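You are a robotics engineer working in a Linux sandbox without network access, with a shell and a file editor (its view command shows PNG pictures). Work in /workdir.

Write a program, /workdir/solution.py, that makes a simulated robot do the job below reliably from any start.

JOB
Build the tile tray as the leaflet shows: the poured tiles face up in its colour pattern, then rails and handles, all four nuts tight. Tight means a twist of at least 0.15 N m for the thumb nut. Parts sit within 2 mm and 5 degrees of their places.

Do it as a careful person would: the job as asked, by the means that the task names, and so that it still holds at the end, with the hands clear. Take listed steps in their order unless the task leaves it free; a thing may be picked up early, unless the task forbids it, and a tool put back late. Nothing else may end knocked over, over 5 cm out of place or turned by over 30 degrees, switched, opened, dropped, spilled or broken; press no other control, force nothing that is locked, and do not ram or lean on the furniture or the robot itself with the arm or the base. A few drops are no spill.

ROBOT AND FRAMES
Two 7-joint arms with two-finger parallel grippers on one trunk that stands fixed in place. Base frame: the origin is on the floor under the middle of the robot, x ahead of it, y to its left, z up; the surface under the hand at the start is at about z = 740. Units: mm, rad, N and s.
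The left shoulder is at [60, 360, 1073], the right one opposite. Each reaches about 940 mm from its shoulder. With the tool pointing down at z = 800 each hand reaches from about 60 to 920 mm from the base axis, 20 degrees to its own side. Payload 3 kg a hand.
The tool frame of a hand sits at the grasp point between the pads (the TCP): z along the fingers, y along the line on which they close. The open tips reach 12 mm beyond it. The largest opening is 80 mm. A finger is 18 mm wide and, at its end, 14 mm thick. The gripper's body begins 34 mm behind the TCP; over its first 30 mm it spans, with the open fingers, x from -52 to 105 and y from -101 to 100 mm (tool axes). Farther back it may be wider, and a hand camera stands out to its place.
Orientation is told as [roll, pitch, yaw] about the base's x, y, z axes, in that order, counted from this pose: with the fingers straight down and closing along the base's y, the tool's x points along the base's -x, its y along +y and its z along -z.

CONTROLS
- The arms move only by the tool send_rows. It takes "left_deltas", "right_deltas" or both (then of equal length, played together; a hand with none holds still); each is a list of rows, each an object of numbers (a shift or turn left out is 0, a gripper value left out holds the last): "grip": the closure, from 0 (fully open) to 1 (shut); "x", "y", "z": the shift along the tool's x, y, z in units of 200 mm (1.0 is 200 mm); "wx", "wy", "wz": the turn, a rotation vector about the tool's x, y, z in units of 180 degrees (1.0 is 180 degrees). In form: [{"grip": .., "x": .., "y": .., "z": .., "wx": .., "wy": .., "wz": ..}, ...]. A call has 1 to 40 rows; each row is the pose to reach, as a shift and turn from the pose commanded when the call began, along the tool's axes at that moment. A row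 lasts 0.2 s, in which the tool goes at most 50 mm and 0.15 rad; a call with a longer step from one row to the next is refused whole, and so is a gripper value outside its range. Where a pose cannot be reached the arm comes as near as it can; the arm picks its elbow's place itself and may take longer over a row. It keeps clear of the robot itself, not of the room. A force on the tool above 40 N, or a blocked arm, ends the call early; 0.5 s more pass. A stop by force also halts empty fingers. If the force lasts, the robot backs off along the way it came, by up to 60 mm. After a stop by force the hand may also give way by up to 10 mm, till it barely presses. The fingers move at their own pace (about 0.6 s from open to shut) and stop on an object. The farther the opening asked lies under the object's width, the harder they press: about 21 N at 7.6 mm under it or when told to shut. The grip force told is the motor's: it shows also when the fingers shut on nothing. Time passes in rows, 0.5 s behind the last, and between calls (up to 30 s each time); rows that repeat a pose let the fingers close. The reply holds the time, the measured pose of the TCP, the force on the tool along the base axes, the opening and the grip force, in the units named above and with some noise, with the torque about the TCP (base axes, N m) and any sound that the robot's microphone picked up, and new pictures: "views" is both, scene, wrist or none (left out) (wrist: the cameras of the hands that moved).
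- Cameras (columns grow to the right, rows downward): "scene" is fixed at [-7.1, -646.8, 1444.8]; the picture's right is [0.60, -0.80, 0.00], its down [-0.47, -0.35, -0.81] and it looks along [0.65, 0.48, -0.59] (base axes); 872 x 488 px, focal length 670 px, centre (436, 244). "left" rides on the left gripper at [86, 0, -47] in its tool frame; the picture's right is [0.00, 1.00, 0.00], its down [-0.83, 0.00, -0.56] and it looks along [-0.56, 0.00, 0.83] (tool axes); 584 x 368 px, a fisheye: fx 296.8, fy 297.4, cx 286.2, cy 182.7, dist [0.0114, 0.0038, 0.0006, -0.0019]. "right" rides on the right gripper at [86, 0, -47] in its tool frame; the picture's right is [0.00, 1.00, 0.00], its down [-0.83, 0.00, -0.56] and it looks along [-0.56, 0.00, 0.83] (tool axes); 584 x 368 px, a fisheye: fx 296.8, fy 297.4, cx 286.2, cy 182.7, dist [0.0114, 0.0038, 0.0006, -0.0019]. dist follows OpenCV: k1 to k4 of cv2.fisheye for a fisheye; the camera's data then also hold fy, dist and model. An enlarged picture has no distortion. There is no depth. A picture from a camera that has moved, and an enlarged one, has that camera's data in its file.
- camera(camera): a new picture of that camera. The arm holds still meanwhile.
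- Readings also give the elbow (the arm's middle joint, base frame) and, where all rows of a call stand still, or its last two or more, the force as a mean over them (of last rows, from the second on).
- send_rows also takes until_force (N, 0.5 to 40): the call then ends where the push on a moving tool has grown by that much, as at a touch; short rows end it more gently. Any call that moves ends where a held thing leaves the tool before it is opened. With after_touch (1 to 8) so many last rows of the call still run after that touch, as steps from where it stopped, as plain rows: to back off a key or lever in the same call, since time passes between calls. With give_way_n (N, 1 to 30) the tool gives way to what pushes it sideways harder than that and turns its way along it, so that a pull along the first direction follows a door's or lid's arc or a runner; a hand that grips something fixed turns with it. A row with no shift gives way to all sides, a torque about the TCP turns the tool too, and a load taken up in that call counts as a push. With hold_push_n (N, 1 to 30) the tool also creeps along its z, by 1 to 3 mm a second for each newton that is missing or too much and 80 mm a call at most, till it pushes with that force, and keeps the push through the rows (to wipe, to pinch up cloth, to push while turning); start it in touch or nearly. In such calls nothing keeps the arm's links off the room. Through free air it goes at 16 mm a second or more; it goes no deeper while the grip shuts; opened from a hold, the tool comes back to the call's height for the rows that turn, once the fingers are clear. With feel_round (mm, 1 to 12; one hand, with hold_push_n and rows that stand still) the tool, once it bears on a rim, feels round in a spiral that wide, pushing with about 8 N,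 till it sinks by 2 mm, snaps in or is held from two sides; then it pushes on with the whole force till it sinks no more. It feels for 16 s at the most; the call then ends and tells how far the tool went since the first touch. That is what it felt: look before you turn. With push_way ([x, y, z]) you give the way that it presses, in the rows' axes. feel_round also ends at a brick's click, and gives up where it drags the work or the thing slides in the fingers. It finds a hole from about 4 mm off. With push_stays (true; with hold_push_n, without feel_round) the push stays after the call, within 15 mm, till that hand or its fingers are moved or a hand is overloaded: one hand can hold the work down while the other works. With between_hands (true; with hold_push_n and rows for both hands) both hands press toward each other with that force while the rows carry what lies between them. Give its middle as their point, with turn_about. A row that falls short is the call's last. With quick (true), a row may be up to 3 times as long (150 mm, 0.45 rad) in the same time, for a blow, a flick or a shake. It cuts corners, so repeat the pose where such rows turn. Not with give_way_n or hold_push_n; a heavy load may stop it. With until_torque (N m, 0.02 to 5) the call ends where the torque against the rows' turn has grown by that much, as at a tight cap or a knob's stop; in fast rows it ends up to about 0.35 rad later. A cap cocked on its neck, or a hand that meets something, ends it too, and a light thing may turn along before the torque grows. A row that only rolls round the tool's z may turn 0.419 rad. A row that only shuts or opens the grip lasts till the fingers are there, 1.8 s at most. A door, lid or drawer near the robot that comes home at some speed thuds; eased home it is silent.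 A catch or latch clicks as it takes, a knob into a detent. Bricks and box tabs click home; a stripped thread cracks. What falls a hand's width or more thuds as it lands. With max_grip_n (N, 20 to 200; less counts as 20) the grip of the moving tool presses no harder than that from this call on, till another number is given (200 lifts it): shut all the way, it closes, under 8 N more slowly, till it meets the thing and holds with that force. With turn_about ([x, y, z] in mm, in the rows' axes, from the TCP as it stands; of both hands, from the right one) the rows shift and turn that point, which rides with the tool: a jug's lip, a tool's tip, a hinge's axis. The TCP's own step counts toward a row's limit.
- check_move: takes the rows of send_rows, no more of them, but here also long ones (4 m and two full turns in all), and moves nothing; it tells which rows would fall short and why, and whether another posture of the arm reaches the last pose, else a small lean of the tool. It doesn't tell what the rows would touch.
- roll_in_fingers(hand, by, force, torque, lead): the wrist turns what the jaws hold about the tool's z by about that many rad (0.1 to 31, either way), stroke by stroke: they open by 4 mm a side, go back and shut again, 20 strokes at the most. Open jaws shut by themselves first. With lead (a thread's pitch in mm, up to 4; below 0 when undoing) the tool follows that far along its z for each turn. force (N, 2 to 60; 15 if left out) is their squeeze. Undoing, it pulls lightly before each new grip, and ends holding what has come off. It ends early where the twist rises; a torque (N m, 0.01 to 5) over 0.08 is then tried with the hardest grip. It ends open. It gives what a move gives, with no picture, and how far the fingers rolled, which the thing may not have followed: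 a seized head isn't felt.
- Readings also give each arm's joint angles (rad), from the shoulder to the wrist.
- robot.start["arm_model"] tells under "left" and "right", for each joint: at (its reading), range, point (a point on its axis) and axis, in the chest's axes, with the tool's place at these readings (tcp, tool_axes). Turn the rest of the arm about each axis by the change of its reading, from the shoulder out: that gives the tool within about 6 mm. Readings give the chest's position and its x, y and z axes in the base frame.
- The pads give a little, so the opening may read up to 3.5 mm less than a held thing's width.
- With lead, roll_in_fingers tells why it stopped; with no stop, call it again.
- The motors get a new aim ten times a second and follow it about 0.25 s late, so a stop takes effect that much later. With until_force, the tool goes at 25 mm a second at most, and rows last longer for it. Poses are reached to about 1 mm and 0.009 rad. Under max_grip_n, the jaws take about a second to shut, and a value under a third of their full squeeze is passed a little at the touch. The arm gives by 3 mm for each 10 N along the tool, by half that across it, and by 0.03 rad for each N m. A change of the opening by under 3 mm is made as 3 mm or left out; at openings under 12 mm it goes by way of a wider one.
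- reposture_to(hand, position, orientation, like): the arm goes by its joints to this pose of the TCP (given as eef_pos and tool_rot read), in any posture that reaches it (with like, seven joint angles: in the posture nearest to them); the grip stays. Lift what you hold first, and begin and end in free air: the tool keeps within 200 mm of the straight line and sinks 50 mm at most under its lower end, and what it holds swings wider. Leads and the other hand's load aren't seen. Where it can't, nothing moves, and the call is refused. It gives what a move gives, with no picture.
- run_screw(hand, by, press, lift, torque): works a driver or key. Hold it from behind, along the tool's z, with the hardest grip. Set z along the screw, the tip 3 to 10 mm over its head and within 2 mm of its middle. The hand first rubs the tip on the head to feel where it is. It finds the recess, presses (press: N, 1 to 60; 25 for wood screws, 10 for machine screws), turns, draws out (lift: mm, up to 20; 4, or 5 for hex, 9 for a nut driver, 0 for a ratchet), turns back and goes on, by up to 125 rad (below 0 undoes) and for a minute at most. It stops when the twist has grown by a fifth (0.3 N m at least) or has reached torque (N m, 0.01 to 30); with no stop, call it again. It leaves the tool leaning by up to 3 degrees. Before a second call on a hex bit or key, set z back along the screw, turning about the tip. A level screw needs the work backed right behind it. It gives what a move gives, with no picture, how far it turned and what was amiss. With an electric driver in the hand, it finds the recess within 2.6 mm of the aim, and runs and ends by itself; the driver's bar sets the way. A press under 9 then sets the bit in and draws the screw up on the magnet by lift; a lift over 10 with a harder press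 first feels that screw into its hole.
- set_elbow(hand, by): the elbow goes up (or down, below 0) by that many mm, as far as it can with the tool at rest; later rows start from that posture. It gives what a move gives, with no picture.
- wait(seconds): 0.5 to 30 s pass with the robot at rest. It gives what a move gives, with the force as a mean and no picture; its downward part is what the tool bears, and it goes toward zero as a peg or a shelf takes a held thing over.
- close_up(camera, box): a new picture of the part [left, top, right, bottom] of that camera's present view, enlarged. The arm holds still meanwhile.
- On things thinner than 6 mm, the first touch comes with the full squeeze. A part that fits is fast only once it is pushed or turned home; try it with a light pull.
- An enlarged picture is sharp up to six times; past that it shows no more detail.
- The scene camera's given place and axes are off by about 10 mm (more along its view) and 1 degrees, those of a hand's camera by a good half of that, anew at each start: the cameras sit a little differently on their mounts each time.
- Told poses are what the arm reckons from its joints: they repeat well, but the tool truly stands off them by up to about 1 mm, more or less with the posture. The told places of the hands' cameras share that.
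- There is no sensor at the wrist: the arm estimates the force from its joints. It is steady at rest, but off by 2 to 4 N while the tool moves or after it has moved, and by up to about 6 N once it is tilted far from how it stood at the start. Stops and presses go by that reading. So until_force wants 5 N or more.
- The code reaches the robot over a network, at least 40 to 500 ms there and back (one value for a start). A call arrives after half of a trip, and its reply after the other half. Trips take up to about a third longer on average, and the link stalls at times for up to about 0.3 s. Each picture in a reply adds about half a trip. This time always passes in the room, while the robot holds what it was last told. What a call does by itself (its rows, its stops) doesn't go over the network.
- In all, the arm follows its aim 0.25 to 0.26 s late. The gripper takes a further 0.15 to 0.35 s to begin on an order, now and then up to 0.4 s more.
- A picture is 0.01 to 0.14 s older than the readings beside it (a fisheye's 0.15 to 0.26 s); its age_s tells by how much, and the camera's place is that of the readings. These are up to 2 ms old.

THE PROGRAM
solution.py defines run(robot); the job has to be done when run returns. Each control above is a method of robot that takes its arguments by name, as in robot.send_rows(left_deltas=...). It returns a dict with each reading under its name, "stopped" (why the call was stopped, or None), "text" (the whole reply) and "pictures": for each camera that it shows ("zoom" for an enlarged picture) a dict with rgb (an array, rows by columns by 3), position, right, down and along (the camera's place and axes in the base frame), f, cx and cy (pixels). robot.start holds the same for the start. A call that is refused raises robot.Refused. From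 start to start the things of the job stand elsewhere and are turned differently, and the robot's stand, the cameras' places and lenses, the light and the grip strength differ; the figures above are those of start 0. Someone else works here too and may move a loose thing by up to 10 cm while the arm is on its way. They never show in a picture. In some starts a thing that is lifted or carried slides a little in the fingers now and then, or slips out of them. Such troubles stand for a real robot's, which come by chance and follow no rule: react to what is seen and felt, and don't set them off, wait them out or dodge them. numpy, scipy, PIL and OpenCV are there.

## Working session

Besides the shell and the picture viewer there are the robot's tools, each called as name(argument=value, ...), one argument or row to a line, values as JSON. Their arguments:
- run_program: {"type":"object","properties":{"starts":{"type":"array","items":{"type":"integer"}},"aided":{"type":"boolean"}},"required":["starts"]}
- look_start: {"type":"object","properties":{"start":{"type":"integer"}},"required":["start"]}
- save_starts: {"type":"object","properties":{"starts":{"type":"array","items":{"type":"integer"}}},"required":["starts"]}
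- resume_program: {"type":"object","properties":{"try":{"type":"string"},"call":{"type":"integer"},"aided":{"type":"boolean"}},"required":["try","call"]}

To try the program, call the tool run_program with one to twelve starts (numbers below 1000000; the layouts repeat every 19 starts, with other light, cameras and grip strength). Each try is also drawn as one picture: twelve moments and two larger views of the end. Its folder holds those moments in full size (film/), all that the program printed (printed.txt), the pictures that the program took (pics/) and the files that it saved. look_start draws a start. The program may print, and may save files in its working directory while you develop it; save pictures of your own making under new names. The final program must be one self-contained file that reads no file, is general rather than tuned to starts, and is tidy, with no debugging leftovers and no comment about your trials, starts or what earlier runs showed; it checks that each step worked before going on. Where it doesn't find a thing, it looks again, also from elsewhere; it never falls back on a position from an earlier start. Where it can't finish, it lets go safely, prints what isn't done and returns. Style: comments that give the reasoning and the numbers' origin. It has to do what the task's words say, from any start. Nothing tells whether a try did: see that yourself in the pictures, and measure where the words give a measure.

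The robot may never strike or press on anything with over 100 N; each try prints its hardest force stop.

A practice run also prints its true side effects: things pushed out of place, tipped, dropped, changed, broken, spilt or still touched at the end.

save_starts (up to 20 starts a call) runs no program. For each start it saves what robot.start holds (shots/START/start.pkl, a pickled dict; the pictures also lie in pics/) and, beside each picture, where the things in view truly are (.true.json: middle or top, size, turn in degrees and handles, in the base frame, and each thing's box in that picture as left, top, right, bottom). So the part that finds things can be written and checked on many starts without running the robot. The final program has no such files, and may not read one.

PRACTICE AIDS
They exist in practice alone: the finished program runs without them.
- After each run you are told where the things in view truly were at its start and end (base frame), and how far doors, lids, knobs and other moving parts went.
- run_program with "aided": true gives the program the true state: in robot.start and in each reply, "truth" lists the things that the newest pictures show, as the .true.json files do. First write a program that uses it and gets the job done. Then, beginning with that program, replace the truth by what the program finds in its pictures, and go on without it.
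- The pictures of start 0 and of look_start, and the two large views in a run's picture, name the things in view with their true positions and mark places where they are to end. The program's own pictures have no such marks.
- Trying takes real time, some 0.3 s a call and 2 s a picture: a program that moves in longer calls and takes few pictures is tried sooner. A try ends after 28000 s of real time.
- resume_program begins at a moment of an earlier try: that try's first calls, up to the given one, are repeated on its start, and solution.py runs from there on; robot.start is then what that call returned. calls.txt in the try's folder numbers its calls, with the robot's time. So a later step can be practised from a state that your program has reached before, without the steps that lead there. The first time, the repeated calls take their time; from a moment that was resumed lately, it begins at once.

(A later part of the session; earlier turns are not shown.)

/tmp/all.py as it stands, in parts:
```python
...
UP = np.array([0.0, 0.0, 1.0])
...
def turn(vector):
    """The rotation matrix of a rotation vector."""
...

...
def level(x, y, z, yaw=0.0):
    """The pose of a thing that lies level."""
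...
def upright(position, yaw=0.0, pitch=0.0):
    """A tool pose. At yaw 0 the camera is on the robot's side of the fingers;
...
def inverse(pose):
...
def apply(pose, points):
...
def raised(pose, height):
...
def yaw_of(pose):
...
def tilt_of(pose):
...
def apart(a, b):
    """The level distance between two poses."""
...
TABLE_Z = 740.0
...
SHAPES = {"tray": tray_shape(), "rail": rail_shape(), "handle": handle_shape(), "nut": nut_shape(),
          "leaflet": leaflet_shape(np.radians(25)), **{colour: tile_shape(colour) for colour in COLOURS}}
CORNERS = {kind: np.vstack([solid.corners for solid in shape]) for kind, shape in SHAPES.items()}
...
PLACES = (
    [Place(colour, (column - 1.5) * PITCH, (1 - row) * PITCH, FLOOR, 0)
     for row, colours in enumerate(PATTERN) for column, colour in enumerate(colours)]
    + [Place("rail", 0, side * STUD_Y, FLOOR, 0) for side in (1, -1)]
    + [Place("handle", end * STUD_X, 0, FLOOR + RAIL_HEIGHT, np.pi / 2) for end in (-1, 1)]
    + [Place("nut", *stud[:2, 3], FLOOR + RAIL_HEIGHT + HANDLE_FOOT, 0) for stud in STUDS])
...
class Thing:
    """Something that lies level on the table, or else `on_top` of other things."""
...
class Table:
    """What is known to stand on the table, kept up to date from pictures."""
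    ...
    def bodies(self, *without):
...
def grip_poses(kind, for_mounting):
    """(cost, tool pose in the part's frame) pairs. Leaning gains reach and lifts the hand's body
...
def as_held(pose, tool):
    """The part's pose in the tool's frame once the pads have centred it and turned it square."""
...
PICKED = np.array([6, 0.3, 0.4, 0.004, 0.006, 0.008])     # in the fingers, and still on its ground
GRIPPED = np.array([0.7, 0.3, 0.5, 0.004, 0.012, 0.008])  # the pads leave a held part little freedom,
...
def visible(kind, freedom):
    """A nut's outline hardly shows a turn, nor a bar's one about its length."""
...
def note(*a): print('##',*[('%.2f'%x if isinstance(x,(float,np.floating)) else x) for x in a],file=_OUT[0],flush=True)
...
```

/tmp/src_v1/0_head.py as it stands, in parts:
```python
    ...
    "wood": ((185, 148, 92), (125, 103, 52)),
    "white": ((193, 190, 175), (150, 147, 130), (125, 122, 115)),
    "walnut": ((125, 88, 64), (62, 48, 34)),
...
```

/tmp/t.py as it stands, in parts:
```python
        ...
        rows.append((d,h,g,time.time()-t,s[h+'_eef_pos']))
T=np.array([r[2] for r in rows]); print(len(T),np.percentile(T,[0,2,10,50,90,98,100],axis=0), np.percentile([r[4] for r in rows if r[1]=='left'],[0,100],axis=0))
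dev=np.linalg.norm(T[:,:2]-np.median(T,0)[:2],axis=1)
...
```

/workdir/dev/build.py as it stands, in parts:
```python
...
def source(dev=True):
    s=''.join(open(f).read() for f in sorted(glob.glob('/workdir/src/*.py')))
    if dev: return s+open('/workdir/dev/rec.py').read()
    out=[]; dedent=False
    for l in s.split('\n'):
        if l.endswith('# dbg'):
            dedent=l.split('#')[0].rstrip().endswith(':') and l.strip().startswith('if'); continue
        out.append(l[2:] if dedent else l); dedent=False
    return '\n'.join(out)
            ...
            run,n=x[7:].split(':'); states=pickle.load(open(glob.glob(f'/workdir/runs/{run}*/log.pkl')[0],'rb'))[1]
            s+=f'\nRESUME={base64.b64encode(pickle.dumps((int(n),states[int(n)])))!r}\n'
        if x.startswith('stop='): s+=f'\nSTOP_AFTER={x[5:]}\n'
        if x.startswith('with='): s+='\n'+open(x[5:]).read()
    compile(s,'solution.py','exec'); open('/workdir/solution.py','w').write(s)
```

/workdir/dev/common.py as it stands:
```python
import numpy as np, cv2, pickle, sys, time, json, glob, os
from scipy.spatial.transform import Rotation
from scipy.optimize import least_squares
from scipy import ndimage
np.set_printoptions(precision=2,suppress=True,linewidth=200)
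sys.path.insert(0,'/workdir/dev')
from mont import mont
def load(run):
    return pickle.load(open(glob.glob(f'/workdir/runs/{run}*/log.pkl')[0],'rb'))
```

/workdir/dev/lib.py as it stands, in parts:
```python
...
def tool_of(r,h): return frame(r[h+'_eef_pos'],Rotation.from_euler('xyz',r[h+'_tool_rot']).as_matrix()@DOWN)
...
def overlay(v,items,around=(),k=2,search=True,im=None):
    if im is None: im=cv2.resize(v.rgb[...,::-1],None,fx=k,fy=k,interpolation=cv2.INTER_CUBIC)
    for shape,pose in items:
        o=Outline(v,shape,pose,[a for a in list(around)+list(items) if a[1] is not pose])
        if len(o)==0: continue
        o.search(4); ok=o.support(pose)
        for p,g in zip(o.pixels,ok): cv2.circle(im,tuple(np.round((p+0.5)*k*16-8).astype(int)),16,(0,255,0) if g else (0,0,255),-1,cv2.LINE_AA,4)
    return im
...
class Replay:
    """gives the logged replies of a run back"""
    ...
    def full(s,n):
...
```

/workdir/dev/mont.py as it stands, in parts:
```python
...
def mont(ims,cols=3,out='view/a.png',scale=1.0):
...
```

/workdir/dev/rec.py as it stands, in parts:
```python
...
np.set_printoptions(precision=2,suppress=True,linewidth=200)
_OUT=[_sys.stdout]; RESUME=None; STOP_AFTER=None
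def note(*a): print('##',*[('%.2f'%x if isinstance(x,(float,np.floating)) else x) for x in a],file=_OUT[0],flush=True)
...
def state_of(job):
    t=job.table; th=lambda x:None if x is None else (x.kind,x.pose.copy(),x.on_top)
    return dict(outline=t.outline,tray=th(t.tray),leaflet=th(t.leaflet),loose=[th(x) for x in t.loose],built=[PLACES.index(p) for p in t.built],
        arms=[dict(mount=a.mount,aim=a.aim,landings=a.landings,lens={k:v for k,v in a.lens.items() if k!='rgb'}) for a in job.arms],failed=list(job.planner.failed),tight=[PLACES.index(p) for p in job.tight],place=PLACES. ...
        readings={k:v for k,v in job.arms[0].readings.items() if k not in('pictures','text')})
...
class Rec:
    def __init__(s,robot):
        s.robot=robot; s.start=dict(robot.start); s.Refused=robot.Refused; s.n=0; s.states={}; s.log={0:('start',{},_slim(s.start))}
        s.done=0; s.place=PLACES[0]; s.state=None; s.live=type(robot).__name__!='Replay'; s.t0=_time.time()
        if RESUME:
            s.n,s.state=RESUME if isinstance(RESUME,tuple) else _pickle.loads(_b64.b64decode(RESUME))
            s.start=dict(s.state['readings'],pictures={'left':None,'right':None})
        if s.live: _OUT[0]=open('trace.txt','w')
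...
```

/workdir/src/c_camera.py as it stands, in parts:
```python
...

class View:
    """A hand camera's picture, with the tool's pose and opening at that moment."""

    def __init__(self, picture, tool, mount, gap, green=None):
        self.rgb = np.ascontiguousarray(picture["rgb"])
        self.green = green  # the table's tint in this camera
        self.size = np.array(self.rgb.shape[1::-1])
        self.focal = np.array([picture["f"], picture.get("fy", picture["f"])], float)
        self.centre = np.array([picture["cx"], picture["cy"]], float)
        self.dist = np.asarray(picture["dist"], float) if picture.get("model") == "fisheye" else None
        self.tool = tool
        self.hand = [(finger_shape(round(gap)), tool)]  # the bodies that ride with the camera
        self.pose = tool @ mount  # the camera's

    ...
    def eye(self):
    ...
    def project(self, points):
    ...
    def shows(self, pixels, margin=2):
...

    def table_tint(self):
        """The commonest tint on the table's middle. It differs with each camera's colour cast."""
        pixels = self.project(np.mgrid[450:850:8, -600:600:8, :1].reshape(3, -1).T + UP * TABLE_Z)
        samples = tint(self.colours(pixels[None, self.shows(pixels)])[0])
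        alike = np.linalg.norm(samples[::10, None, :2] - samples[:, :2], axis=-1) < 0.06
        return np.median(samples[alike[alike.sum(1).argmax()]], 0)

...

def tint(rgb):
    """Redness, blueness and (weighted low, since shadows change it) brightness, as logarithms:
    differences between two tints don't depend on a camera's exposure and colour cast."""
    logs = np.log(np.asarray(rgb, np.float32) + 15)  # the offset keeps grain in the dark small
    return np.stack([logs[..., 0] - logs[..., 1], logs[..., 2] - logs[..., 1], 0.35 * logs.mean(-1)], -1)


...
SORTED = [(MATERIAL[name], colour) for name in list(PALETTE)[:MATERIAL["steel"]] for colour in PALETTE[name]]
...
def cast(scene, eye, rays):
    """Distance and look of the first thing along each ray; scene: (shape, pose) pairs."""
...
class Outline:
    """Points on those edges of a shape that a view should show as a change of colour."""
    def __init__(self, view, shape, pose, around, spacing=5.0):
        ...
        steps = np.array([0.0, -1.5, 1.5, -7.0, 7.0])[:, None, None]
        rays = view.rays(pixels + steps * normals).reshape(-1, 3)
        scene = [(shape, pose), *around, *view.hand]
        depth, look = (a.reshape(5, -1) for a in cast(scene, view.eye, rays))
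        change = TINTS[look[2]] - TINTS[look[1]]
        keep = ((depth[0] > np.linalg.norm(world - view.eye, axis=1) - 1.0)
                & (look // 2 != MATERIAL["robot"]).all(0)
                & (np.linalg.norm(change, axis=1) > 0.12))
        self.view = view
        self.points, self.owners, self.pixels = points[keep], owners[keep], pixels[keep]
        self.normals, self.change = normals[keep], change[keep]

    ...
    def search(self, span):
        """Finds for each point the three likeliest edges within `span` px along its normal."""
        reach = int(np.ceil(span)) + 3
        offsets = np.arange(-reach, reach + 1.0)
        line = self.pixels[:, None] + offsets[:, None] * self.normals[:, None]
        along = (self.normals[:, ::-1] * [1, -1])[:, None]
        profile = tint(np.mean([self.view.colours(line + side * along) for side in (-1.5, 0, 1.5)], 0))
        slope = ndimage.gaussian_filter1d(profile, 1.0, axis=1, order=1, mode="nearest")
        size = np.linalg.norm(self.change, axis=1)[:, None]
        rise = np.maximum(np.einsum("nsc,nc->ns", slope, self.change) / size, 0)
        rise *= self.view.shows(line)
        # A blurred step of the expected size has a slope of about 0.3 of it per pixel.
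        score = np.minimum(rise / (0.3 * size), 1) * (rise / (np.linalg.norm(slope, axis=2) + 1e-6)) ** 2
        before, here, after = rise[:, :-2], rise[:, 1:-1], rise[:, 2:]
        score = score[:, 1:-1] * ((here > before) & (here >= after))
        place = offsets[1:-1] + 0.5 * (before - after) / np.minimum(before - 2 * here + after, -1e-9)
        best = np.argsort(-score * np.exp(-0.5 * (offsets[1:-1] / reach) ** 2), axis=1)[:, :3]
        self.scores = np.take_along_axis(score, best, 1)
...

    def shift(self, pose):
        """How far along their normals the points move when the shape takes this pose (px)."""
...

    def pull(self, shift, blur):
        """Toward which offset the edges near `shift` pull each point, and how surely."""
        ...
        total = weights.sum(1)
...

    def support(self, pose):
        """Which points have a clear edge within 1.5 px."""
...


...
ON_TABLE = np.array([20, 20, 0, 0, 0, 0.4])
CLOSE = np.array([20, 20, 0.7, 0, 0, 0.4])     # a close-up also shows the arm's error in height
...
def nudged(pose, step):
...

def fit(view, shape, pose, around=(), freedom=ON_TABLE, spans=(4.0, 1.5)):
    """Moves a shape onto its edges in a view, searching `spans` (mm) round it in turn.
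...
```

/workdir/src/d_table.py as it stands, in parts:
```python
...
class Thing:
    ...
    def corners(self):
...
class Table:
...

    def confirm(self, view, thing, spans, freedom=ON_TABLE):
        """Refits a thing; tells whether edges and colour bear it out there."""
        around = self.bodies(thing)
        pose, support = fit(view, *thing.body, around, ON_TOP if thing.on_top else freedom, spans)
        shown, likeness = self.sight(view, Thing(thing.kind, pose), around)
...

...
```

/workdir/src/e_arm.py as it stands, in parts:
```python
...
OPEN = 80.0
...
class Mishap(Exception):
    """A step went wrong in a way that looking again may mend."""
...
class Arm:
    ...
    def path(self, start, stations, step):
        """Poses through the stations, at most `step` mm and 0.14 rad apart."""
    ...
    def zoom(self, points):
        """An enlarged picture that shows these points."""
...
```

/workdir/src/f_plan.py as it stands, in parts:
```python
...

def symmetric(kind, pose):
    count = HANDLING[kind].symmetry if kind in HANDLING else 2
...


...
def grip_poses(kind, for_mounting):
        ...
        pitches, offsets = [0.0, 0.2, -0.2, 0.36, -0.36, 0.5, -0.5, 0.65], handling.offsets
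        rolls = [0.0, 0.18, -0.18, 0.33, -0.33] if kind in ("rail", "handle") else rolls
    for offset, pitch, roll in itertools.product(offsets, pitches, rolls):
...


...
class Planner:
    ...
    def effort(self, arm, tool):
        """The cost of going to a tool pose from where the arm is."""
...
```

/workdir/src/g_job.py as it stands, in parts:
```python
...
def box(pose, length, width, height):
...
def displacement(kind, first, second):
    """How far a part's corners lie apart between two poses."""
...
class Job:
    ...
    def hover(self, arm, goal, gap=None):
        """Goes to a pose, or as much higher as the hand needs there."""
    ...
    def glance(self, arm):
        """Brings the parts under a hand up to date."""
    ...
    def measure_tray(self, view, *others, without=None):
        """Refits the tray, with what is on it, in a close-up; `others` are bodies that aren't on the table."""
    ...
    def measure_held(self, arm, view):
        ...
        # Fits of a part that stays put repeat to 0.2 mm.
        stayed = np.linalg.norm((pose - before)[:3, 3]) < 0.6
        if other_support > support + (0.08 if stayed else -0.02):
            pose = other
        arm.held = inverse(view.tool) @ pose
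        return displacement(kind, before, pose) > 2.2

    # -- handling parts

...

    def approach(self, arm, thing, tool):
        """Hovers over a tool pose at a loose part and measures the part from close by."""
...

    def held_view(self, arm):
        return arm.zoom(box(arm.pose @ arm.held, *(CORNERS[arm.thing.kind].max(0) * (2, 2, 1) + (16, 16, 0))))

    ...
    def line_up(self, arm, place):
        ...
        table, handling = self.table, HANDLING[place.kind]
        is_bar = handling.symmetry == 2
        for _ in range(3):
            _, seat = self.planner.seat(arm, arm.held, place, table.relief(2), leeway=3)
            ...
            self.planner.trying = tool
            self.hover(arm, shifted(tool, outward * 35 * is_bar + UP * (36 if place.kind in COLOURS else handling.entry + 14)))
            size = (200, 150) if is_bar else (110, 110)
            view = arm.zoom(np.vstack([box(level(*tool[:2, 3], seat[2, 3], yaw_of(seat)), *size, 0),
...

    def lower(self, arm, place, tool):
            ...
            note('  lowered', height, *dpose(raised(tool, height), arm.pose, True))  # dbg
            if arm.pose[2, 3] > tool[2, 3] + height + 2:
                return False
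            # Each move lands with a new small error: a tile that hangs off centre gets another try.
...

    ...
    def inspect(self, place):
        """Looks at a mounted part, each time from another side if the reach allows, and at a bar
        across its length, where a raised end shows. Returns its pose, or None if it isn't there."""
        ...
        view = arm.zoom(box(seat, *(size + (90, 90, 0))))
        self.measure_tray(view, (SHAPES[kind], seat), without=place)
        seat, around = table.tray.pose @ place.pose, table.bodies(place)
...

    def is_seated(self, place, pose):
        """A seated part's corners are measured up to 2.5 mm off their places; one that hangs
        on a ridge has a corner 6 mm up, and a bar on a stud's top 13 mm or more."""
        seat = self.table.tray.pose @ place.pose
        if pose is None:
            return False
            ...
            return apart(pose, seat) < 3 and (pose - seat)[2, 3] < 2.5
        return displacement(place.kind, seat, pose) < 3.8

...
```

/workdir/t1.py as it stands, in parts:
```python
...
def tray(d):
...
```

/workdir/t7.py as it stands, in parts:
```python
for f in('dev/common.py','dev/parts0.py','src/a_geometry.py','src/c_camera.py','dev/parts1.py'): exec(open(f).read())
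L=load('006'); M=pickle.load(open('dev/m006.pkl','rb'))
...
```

View /workdir/view/a.png

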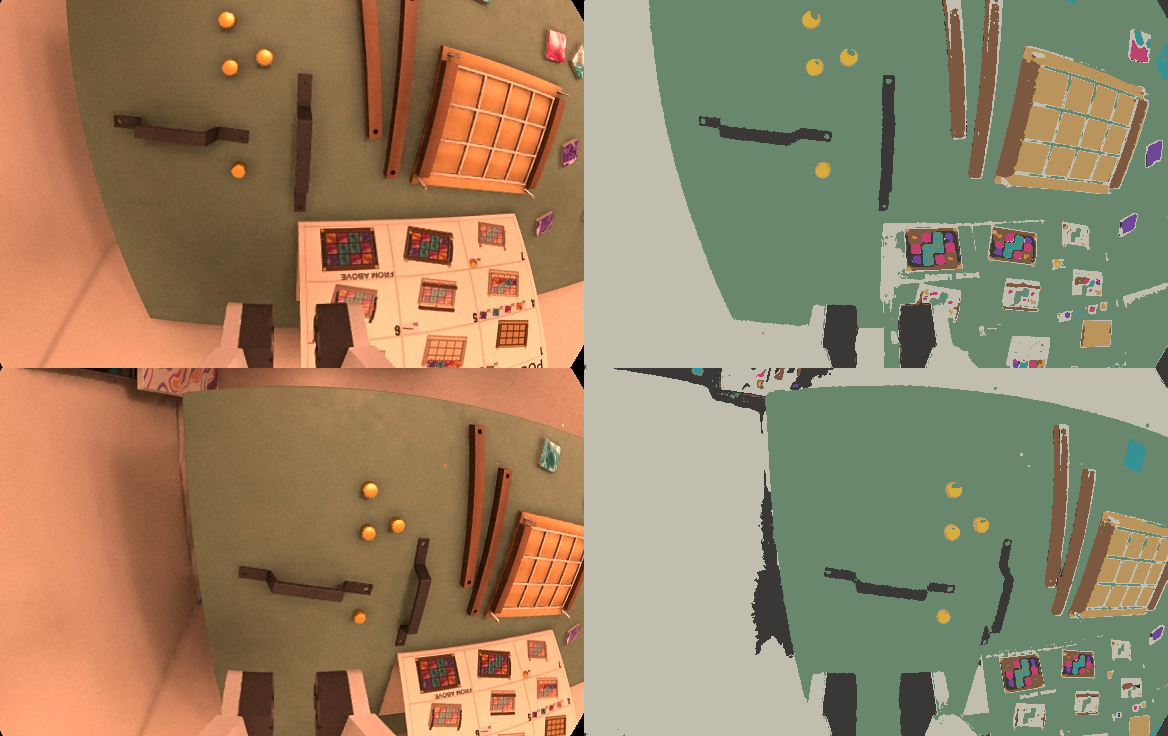

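```bash
cd /workdir; cat > dev/ed.py <<'E'
def sub(f,a,b,n=1):
    f='/workdir/src/'+f if '/' not in f else f
    s=open(f).read(); assert s.count(a)>=1,(f,a); open(f,'w').write(s.replace(a,b) if n==0 else s.replace(a,b,n))
def between(f,a,b,new):
    """replaces from the start of a up to (not including) b"""
    f='/workdir/src/'+f; s=open(f).read(); i=s.index(a); j=s.index(b,i) if b else len(s); open(f,'w').write(s[:i]+new+s[j:])
E
python3 - <<'E'
import sys; sys.path.insert(0,'dev')
from ed import *
between('c_camera.py','    def table_tint','def tint(rgb)','''    def table_colour(self):
        """The commonest colour on the table's middle: it tells the camera's colour cast."""
        pixels = self.project(np.mgrid[450:850:8, -600:600:8, :1].reshape(3, -1).T + UP * TABLE_Z)
        colours = self.colours(pixels[None, self.shows(pixels)])[0]
        hues = tint(colours)[:, :2]
        alike = np.linalg.norm(hues[::10, None] - hues, axis=-1) < 0.06
        return np.median(colours[alike[alike.sum(1).argmax()]], 0)

    @cached_property
    def materials(self):
        """For each pixel the material with the nearest typical colour."""
        smooth = cv2.GaussianBlur(self.rgb, (0, 0), 0.8)
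        tints, green = tint(smooth), self.green
        for _ in range(3):  # the light differs from view to view
            near = np.linalg.norm((tints[::4, ::4] - tint(green))[..., :2], axis=-1) < 0.12
            if near.mean() > 0.05:
                green = np.median(smooth[::4, ::4][near], 0)
        numbers, colours = map(np.array, zip(*SORTED))
        typical = tint(np.minimum((colours + DARK) * (green + DARK) / (colours[0] + DARK) - DARK, 255))
        return numbers[(2 * tints @ typical.T - (typical ** 2).sum(1)).argmax(-1)]


''')
sub('c_camera.py',"+ 15)  # the offset keeps grain in the dark small","+ DARK)")
sub('c_camera.py',"class View:","DARK = 15.0  # added to each colour channel, so that grain in the dark counts for little\n\n\nclass View:")
sub('c_camera.py',"the table's tint in","the table's colour in")
sub('e_arm.py','table_tint','table_colour')
sub('0_head.py','(125, 122, 115)),','(125, 122, 115), (240, 236, 218)),')
E
sed -i 's/table_tint/table_colour/g; s/^T=np.array(\[r\[2\]/T=tint([r[2]/' /tmp/t.py; python3 /tmp/t.py | tail -4
```

```text
('shots/209/', 'left', array([ 97., 106.,  81.]), 0.059757232666015625) 0.09
('shots/241/', 'right', array([62., 82., 70.]), 0.05222773551940918) 0.09
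[ 458. -577.] [1196.  731.]
Counter()
```

View /workdir/view/a.png

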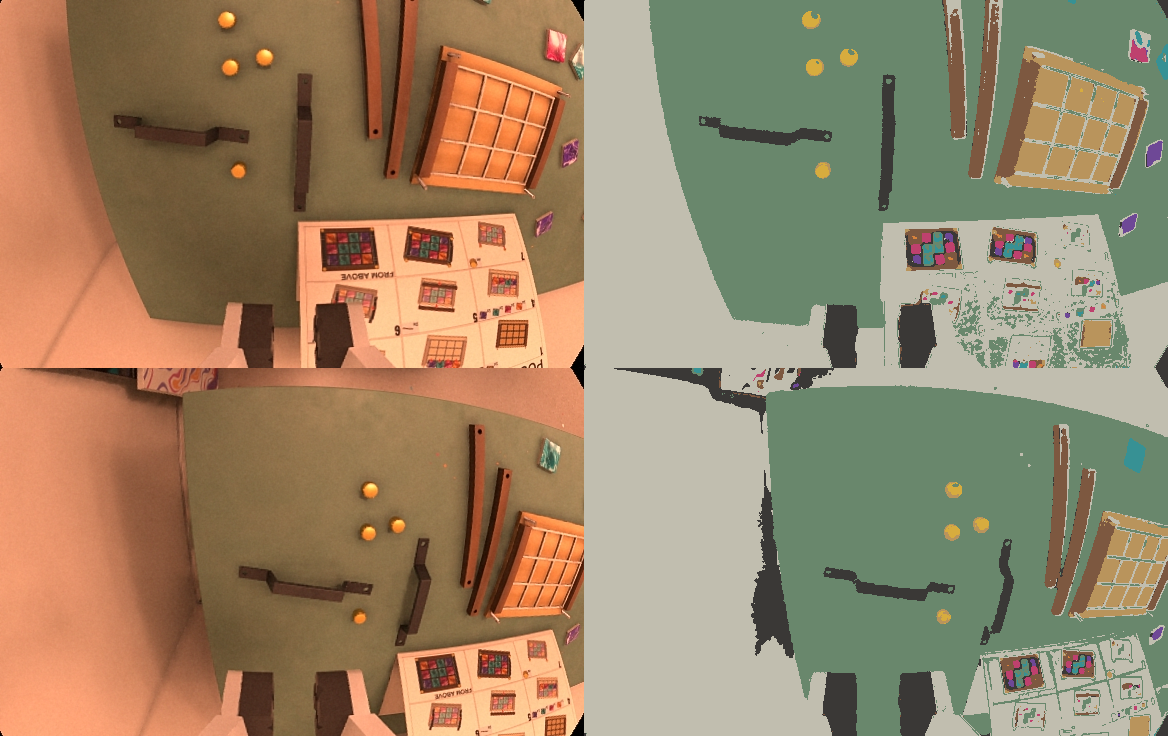

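```bash
cd /workdir; python3 - <<'E'
import sys; sys.path.insert(0,'dev')
from ed import *
sub('e_arm.py',".table_colour() if self.lens else None  # dbg",".table_colour()")
sub('dev/rec.py',"dict(mount=a.mount,","dict(green=a.green,mount=a.mount,")
sub('dev/rec.py',"pictures={'left':None,'right':None})","pictures={h:dict(d['lens'],rgb=np.full((368,584,3),d.get('green',(100,120,98)),np.uint8)) for h,d in zip(('left','right'),s.state['arms'])})")
E
grep -n -A400 "PLACE 12" runs/022_start135/trace.txt | grep -v "send_rows\|wait\|TEXT" | cut -c1-150 | head -75
```

```text
571:## === PLACE 12 rail
572-## checkpoint 370 real 624
573-## pick rail right [ 760.44 -252.12  740.  ] cost 0.44 lean 0.00 swing 0.17
576-373 camera camer=right (1.2)
577-374 close_up camer=right box=[267, 15, 311, 319] (1.4)
578-##   part True [ 760.13 -251.73  740.28] 2.33 moved [-0.31  0.39  0.28]
583-379 close_up camer=right box=[184, 0, 430, 368] (1.2)
584-##   picked 0.74 [ 1.1  -0.04 -0.03] [ 0. -1.  2.]
586-381 close_up camer=right box=[182, 5, 427, 368] (1.2)
587-##   held 0.71 [ 0.07 -0.01 -0.04] [ 0. -2. -0.] loose 0.69 [ 0.13 -0.03 -0.45] [ 0. -1. -1.]
589-383 close_up camer=right box=[18, 0, 415, 368] (1.3)
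590-##   held 0.49 [ 0.04 -0.06 -0.02] [ 0. -1.  0.] loose 0.65 [ 0.07 -0.21 -1.54] [ 0.  8. -1.]
591-##   tray 0.71 [659.27 -19.79 739.34] 87.94 moved 1.00
592-##   stud 1.00 [ 0.09 -0.03]
594-385 close_up camer=right box=[20, 0, 419, 368] (1.3)
595-##   held 0.61 [-0.02 -0.06 -0.  ] [ 0.  0. -0.] loose 0.61 [-0.03 -0.12 -0.1 ] [ 0.  1. -1.]
596-##   tray 0.71 [659.3  -19.93 739.25] 87.97 moved 0.24
597-##   stud 0.94 [ 0.12 -0.05]
600-##   lowered 17.00 [-0.03 -0.15  0.2 ] [-2. -3.  1.]
601-388 close_up camer=right box=[184, 6, 424, 368] (1.2)
602-##   held 0.46 [ 0.01  0.01 -0.  ] [-0. -0. -1.] loose 0.33 [-3.53  0.1   0.7 ] [ -0. -40.  -8.]
604-##   lowered 1.82 [ 0.17 -0.85  1.28] [-2. -1.  1.]
605-390 close_up camer=right box=[184, 6, 425, 368] (1.4)
606-##   held 0.42 [0.02 0.   0.  ] [-0.  0.  0.] loose 0.37 [-2.29  0.08  0.52] [ -0. -32.  -6.]
609-## checkpoint 392 real 671
611-394 close_up camer=right box=[27, 81, 544, 220] (1.1)
612-##   tray 0.81 [658.71 -19.84 739.29] 87.96 moved 0.75
613-##   seated 0.73 1.00 4.21 [-2.37 -0.69 -0.05] [-17. -22.   5.] 0.73
615-396 close_up camer=right box=[28, 81, 545, 221] (1.2)
616-##   tray 0.74 [658.79 -19.65 739.56] 88.01 moved 0.43
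617-##   seated 0.93 0.92 4.32 [ 1.55 -1.08 -0.02] [ 0. 23. 11.] 0.95
618-## checkpoint 396 real 684
619-## pick rail right [566.99 -14.91 751.54] cost 0.69 lean 10.31 swing 0.60
621-398 camera camer=right (1.4)
622-399 close_up camer=right box=[296, 0, 350, 294] (1.3)
623-##     confirm rail [567.3  -25.43 753.45] 0.03 0.50 0.80 0.88
624-##   part False [566.99 -14.91 751.54] 88.62 moved [0. 0. 0.]
625-## !!! MISHAP the part doesn't show clearly from close by
629-403 camera camer=right (1.1)
631-405 camera camer=right (1.1)
633-407 camera camer=right (1.0)
636-410 camera camer=left (1.0)
638-412 camera camer=left (1.0)
640-414 camera camer=left (1.0)
641-##     confirm rail [561.75 -75.49 761.1 ] 0.14 0.49 0.92 0.75
642-##     confirm rail [560.45 -91.06 778.43] 0.08 0.52 1.00 0.77
643-##     confirm rail [563.41 -20.06 752.33] 0.02 0.59 1.00 0.97
644-## survey True {}
645-## checkpoint 414 real 717
646-## pick rail left [563.41 -20.06 752.33] cost 0.69 lean 10.31 swing 0.14
648-416 camera camer=left (1.1)
649-417 close_up camer=left box=[226, 0, 281, 286] (1.1)
650-##     confirm rail [566.65  -4.46 759.94] 0.01 0.68 0.80 0.90
651-##   part True [566.65  -4.46 759.94] 87.50 moved [ 3.24 15.59  7.61]
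656-## !!! MISHAP the fingers shut to 0.0 mm on a thing 17.7 mm wide
661-426 camera camer=left (0.9)
663-428 camera camer=left (1.0)
665-430 camera camer=left (0.9)
668-433 camera camer=right (1.0)
670-435 camera camer=right (0.9)
672-437 camera camer=right (0.9)
673-## tray moved 5.30
674-##     confirm rail [570.29 -21.91 758.31] 0.17 0.53 1.00 0.97
675-##     confirm rail [572.26 -16.62 755.76] 0.19 0.62 1.00 0.97
676-## survey True {}
677-## checkpoint 437 real 756
678-## pick rail left [572.26 -16.62 755.76] cost -0.03 lean 0.00 swing 0.16
681-440 camera camer=left (1.0)
682-441 close_up camer=left box=[215, 0, 276, 289] (1.2)
683-##     confirm rail [574.47  -4.28 763.51] 0.23 0.93 0.80 0.92
684-##   part True [574.47  -4.28 763.51] 87.72 moved [ 2.2  12.35  7.75]
689-## !!! MISHAP the fingers shut to 0.0 mm on a thing 17.7 mm wide
694-450 camera camer=left (1.0)
696-452 camera camer=left (0.9)
698-454 camera camer=left (0.9)
```

```bash
cd /workdir; cat > /tmp/t.py <<'E'
import sys; sys.path.insert(0,'/workdir/dev')
from lib import *
r=Replay('022_start135')
mont([r.files[n] for n in (379,383,388,390,394,396)],3)
for n in (379,383,388,390,394,396): print(cv2.imread(r.files[n]).shape)
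E
python3 /tmp/t.py
```

```text
(584, 584, 3)
(584, 584, 3)
(584, 584, 3)
(584, 584, 3)
(584, 584, 3)
(584, 584, 3)
```

View /workdir/view/a.png

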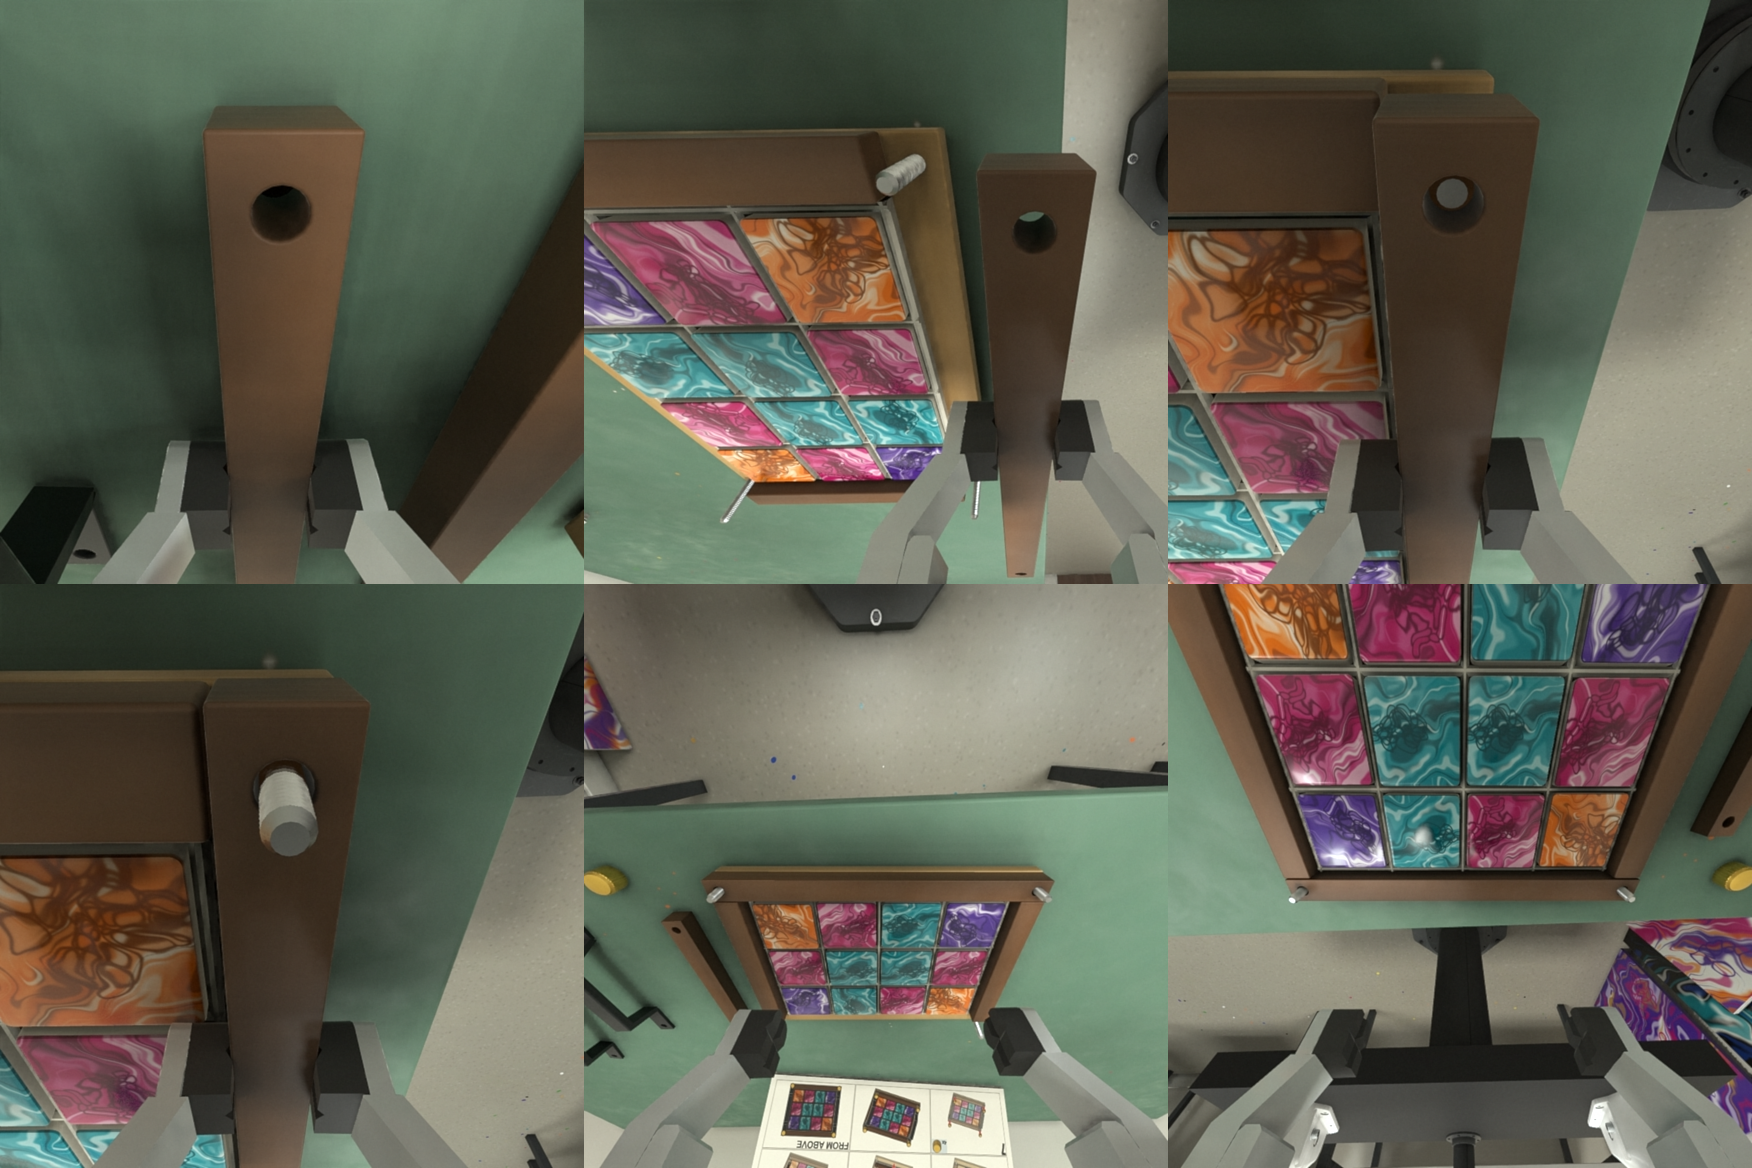

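```bash
cd /workdir; cat >> dev/lib.py <<'E'
def view_at(r,n):
    """the view of call n, with the mounts of the last checkpoint before it"""
    R={}
    for k in sorted(r.log):
        if k<=n and not isinstance(r.log[k][2],str): R.update(r.log[k][2])
    st=r.states[max(k for k in r.states if k<n)]; h=r.log[n][1]['camera']; a=st['arms'][h=='right']
    pic=r.full(n)['pictures']; pic=pic.get('zoom') or pic[h]
    return View(pic,tool_of(R,h),a['mount'],R[h+'_finger_gap'],a.get('green',np.array([100,120,98.]))),st
def table_of(st):
    t=Table(); th=lambda x:Thing(x[0],x[1],x[2] is True)
    t.outline=st['outline']; t.tray=th(st['tray']); t.leaflet=th(st['leaflet']); t.loose=[th(x) for x in st['loose']]; t.built=[PLACES[i] for i in st['built']]
    return t
E
cat > /tmp/t.py <<'E'
import sys; sys.path.insert(0,'/workdir/dev')
from lib import *
r=Replay('022_start135'); ims=[]
held=as_held(np.eye(4),grip_poses('rail',True)[0][1])
for n in (379,383,388):
    v,st=view_at(r,n); t=table_of(st); t.loose=[x for x in t.loose if x.kind!='rail' or apart(x.pose,level(760,-252,0))>20]
    pose,s=fit(v,SHAPES['rail'],v.tool@held,t.bodies(),visible('rail',PICKED if n==379 else GRIPPED),(6,3,1.5,1) if n==379 else (1.5,1)); held=inverse(v.tool)@pose
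    print(s,held[:3,3],v.focal); ims.append(overlay(v,[(SHAPES['rail'],pose)],t.bodies(),k=2)[150:,350:850] if n!=383 else overlay(v,[(SHAPES['rail'],pose)],t.bodies(),k=2)[150:,650:1150])
mont(ims,3)
E
python3 /tmp/t.py
```

```text
0.7668711656441718 [-50.91  -0.03  18.01] [375.3 375.3]
0.4805194805194805 [-50.94  -0.09  18.04] [277.5 277.5]
0.3924050632911392 [-50.99  -0.1   18.06] [386.6 386.6]
```

View /workdir/view/a.png

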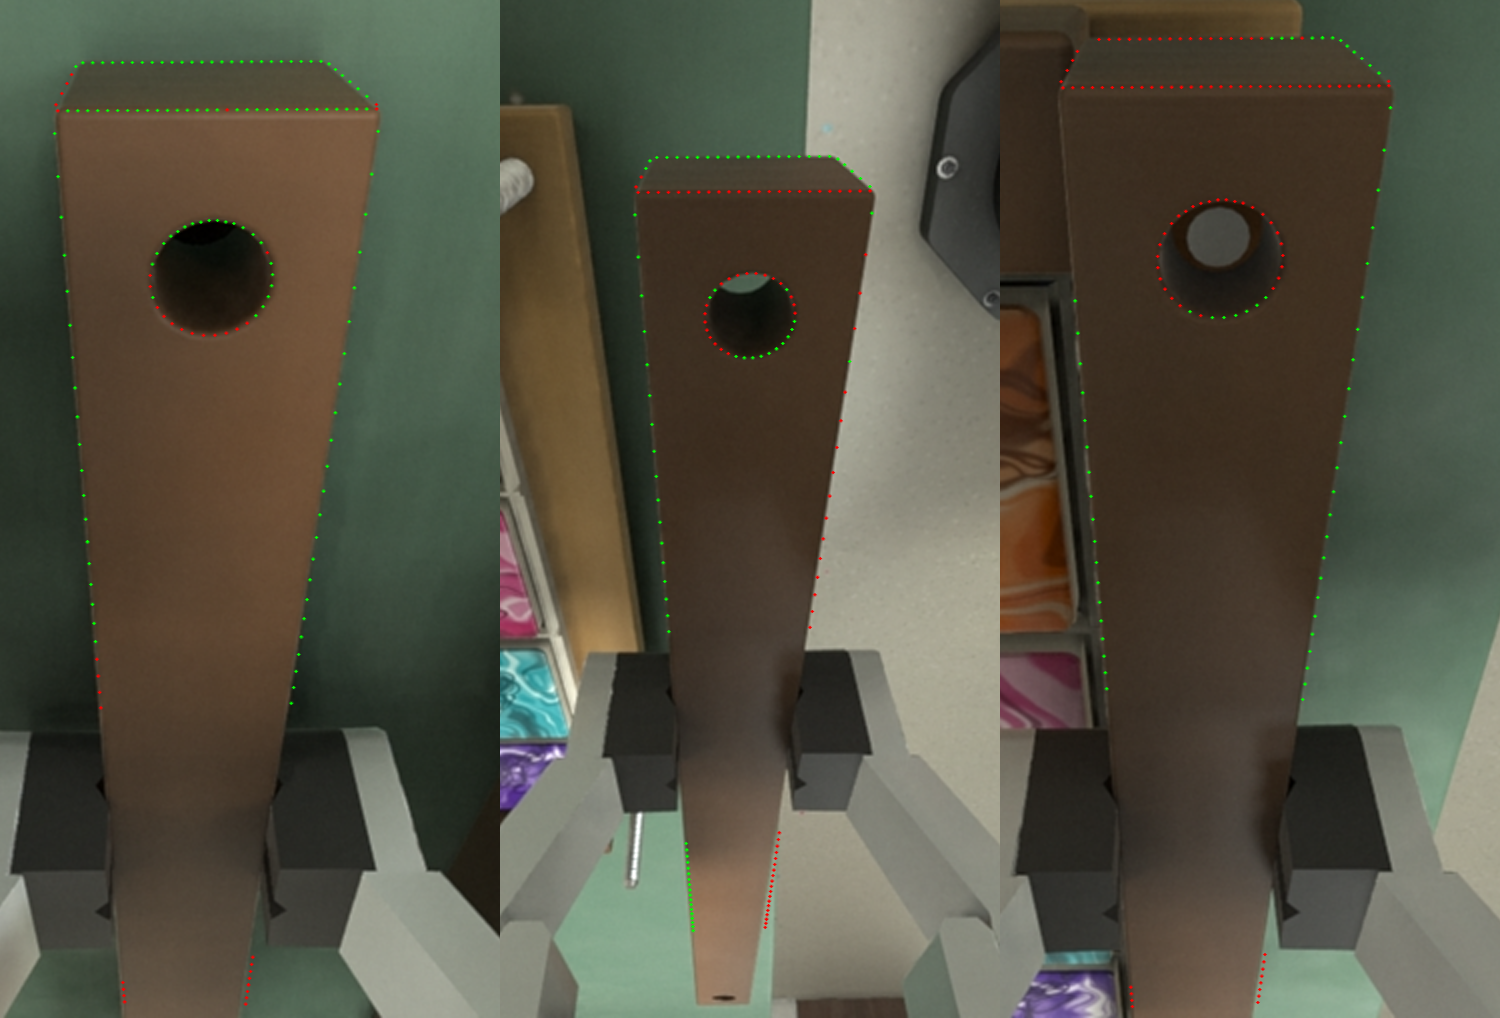

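```bash
cd /workdir; python3 - <<'E'
import sys; sys.path.insert(0,'dev')
from ed import *
between('c_camera.py','def fit(view',None,'''def fit(view, shape, pose, around=(), freedom=ON_TABLE, spans=(4.0, 1.5), also=()):
    """Moves a shape onto its edges in a view (and `also` in further ones), searching `spans` (mm)
    round it in turn. Returns the pose and the share of the expected edge that was found."""
    basis = np.diag(freedom)[np.flatnonzero(freedom)]
    first, total = pose, np.zeros(len(basis))
    for span in spans:
        outlines = [Outline(each, shape, pose, around) for each in (view, *also)]
        outlines = [outline for outline in outlines if len(outline) >= 8]
        if not outlines:
            return pose, 0.0
        slopes = []
        for outline in outlines:
            outline.search(span)
            slopes.append(np.column_stack([outline.shift(nudged(first, (total + 1e-3 * e) @ basis)) / 1e-3
                                           for e in np.eye(len(basis))]))
        step = np.zeros(len(basis))
        for share in np.repeat(np.linspace(0, 1, 7), 2):  # from a wide pull to a narrow one
            stiffness, force = np.eye(len(basis)), -total
            for outline, slope in zip(outlines, slopes):
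                target, weight = outline.pull(slope @ step, share)
                stiffness, force = stiffness + slope.T * weight @ slope, force + slope.T * weight @ target
            step = np.linalg.solve(stiffness, force)
        total = total + step
        pose = nudged(first, total @ basis)
    return pose, float(np.concatenate([outline.support(pose) for outline in outlines]).mean())
''')
sub('c_camera.py','''        self.view = view
''','''        self.view, self.distances = view, np.linalg.norm(world[keep] - view.eye, axis=1)
''')
sub('c_camera.py','''within `span` px along its normal."""
        reach = int(np.ceil(span)) + 3
''','''within about `span` mm along its normal."""
        self.scale = self.view.focal[0] / np.median(self.distances)  # px per mm
        self.span = np.clip(span * self.scale, 3, 60)
        reach = int(np.ceil(1.3 * self.span)) + 3
''')
between('c_camera.py','    def pull(','    def support','''    def pull(self, shift, narrow):
        """Toward which offset the edges near `shift` pull each point, and with what weight.
        As `narrow` goes from 0 to 1, "near" shrinks from the whole span to under a pixel."""
        blur = (0.7 * self.span) ** (1 - narrow) * 0.8 ** narrow
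        weights = self.scores ** 2 * np.exp(-0.5 * ((self.offsets - shift[:, None]) / blur) ** 2)
        total = weights.sum(1)
        # The points of one edge share its bias, so each counts as no surer than 1.5 mm.
        return (weights * self.offsets).sum(1) / (total + 1e-9), total / (total + 0.1) / (0.5 + (1.5 * self.scale) ** 2)

''')
sub('d_table.py','''    def confirm(self, view, thing, spans, freedom=ON_TABLE):''','''    def confirm(self, view, thing, spans, freedom=ON_TABLE, also=()):''')
sub('d_table.py','''else freedom, spans)''','''else freedom, spans, also)''')
sub('g_job.py','''        stayed = np.linalg.norm((pose - before)[:3, 3]) < 0.6
        if other_support > support + (0.08 if stayed else -0.02):
            pose = other
''','''        stayed = np.linalg.norm((pose - before)[:3, 3]) < 0.6
        # A bar's long edges leave a loose fit free to wander by 2 mm and 0.02 rad.
        change = inverse(before) @ other
        wandered = stayed and is_bar(kind) and np.linalg.norm(change[:3, 3]) < 2.7 and tilt_of(change) < 0.03
        if other_support > support + (0.08 if stayed else -0.02) and not wandered:
            pose = other
''')
sub('f_plan.py','''def symmetric(kind''','''def is_bar(kind):
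    return kind in ("rail", "handle")


def symmetric(kind''')
sub('f_plan.py','''if kind in ("rail", "handle") else rolls''','if is_bar(kind) else rolls')
between('g_job.py','    def approach(','    def held_view','''    def side_view(self, kind, pose):
        """A close-up of a part's surroundings, from another side than those that have failed,
        and of a bar across its length, where a raised end shows."""
        tools = [upright(apply(each, UP * (130 if is_bar(kind) else 85)), yaw_of(each) + np.pi / 2)
                 for each in symmetric(kind, pose)]
        arm, tool = min(itertools.product(self.arms, tools), key=lambda option: self.planner.effort(*option))
        self.planner.trying = tool
        self.hover(arm, tool, OPEN)
        return arm.zoom(box(pose, *(CORNERS[kind].max(0) * (2, 2, 1) + (90, 90, 0))))

    def approach(self, arm, thing, tool):
        """Hovers over a tool pose at a loose part and measures the part from close by."""
        table, before, kind = self.table, thing.pose, thing.kind
        # One view leaves the height of a part that lies on other things unsure by 8 mm.
        also = [self.side_view(kind, before)] if thing.on_top else []
        self.planner.trying = tool
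        self.hover(arm, raised(tool, 110 if is_bar(kind) else 75), OPEN)
        self.glance(arm)
        if thing not in table.loose or apart(thing.pose, before) > 15:
            raise Mishap("the part has been moved")
        view = arm.zoom(thing.corners + (0 if is_bar(kind) else 0.4) * (thing.corners - thing.corners.mean(0)))
        found = table.confirm(view, thing, (9, 5) * thing.on_top + (3, 1.5, 1), CLOSE, also)
        note('  part', found, thing.pose[:3, 3], np.degrees(yaw_of(thing.pose)), 'moved', (thing.pose - before)[:3, 3])  # dbg
        if not found:
            table.loose.remove(thing)
            raise Mishap("the part doesn't show clearly from close by")

''')
sub('g_job.py','''        is_bar = handling.symmetry == 2
        for _ in range(3):''','''        for _ in range(3):''')
sub('g_job.py','outward * 35 * is_bar +','outward * 35 * is_bar(place.kind) +')
sub('g_job.py','(200, 150) if is_bar else','(200, 150) if is_bar(place.kind) else')
sub('g_job.py','''            if arm.pose[2, 3] > tool[2, 3] + height + 2:
''','''            # A bar that has sunk a little in the fingers arrives early.
            if arm.pose[2, 3] > tool[2, 3] + height + (4.5 if is_bar(place.kind) and height == drop else 2):
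''')
between('g_job.py','        """Looks at a mounted part, each','        self.measure_tray(view, (SHAPES[kind], seat)','''        """Looks at a mounted part; returns its pose, or None if it isn't there."""
        table, kind = self.table, place.kind
        seat = table.tray.pose @ place.pose
        view = self.side_view(kind, seat)
''')
between('g_job.py','''        """A seated part's corners''','''        seat = self.table.tray.pose @ place.pose
        if pose is None''','''        """A seated tile's corners are measured up to 2.5 mm off their places, a bar's up to 4.5 mm.
        A tile that hangs on a ridge has a corner 6 mm up, and a bar on a stud's top 13 mm or more."""
''')
sub('g_job.py','return displacement(place.kind, seat, pose) < 3.8','return displacement(place.kind, seat, pose) < (7.5 if is_bar(place.kind) else 3.8)')
sub('dev/lib.py','o.search(4)','o.search(1)')
E
grep -n "is_bar" src/*.py | wc -l; python3 /tmp/t.py; python3 dev/build.py; python3 dev/mock.py 3 | tail -2
```

```text
10
0.7668711656441718 [-50.91  -0.03  18.01] [375.3 375.3]
0.4805194805194805 [-50.94  -0.09  18.04] [277.5 277.5]
0.3924050632911392 [-50.99  -0.1   18.06] [386.6 386.6]
Traceback (most recent call last):
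  File "/workdir/dev/mock.py", line 44, in <module>
    t=time.time(); ev=play(table_of(114+st)); print(st,'%.0fs'%(time.time()-t),*ev,flush=True)
                      ~~~~^^^^^^^^^^^^^^^^^^
  File "/workdir/dev/mock.py", line 9, in play
    A=arms(); P=Planner(tb,A); ev=[]
  File "/workdir/dev/mock.py", line 7, in arms
    return [Arm(FakeRobot,R,h) for h in('left','right')]
            ~~~^^^^^^^^^^^^^^^
  File "/tmp/all.py", line 877, in __init__
    self.green = View(self.lens, self.pose, MOUNT, self.gap).table_colour()
                 ~~~~^^^^^^^^^^^^^^^^^^^^^^^^^^^^^^^^^^^^^^^
  File "/tmp/all.py", line 308, in __init__
    self.rgb = np.ascontiguousarray(picture["rgb"])
                                    ~~~~~~~^^^^^^^
TypeError: 'NoneType' object is not subscriptable
```

```bash
cd /workdir; sed -n 1,8p dev/mock.py; python3 - <<'E'
import sys; sys.path.insert(0,'dev')
from ed import *
sub('dev/build.py','''s+=f'\\nRESUME={base64.b64encode(pickle.dumps((int(n),states[int(n)])))!r}\\n\'''','''s+=f'\\nRESUMES.append({base64.b64encode(pickle.dumps((int(n),states[int(n)])))!r})\\n\'''')
sub('dev/rec.py','RESUME=None;','RESUME=None; RESUMES=[];')
sub('dev/rec.py','''        if RESUME:
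            s.n,s.state=RESUME if isinstance(RESUME,tuple) else _pickle.loads(_b64.b64decode(RESUME))
''','''        resume=RESUME
        if RESUMES and s.start.get('time_s',0)>1:
            resume=min((_pickle.loads(_b64.b64decode(x)) for x in RESUMES),key=lambda x:abs(x[1]['readings']['time_s']-s.start['time_s']))
            print('resumed',resume[0],resume[1]['readings']['time_s'],s.start['time_s'])
        if resume:
            s.n,s.state=resume
''')
E

```

```text
from sv import *
class FakeRobot:
    start={'pictures':{'left':None,'right':None}}
def arms():
    R={}
    for h,s in(('left',1),('right',-1)): R.update({h+'_eef_pos':[640,540*s,1070],h+'_tool_rot':[0,0,0],h+'_finger_gap':80})
    return [Arm(FakeRobot,R,h) for h in('left','right')]
def play(tb,verbose=False):
```

```bash
cd /workdir; sed -i "s|start={'pictures':{'left':None,'right':None}}|start=pickle.load(open('/workdir/shots/200/start.pkl','rb'))|" dev/mock.py; python3 dev/build.py; python3 dev/mock.py 3 | tail -2
```

```text
3 3s dragR[-51, 7]-23[0.0] r:purL r:teaL/21 r:oraL/21
```

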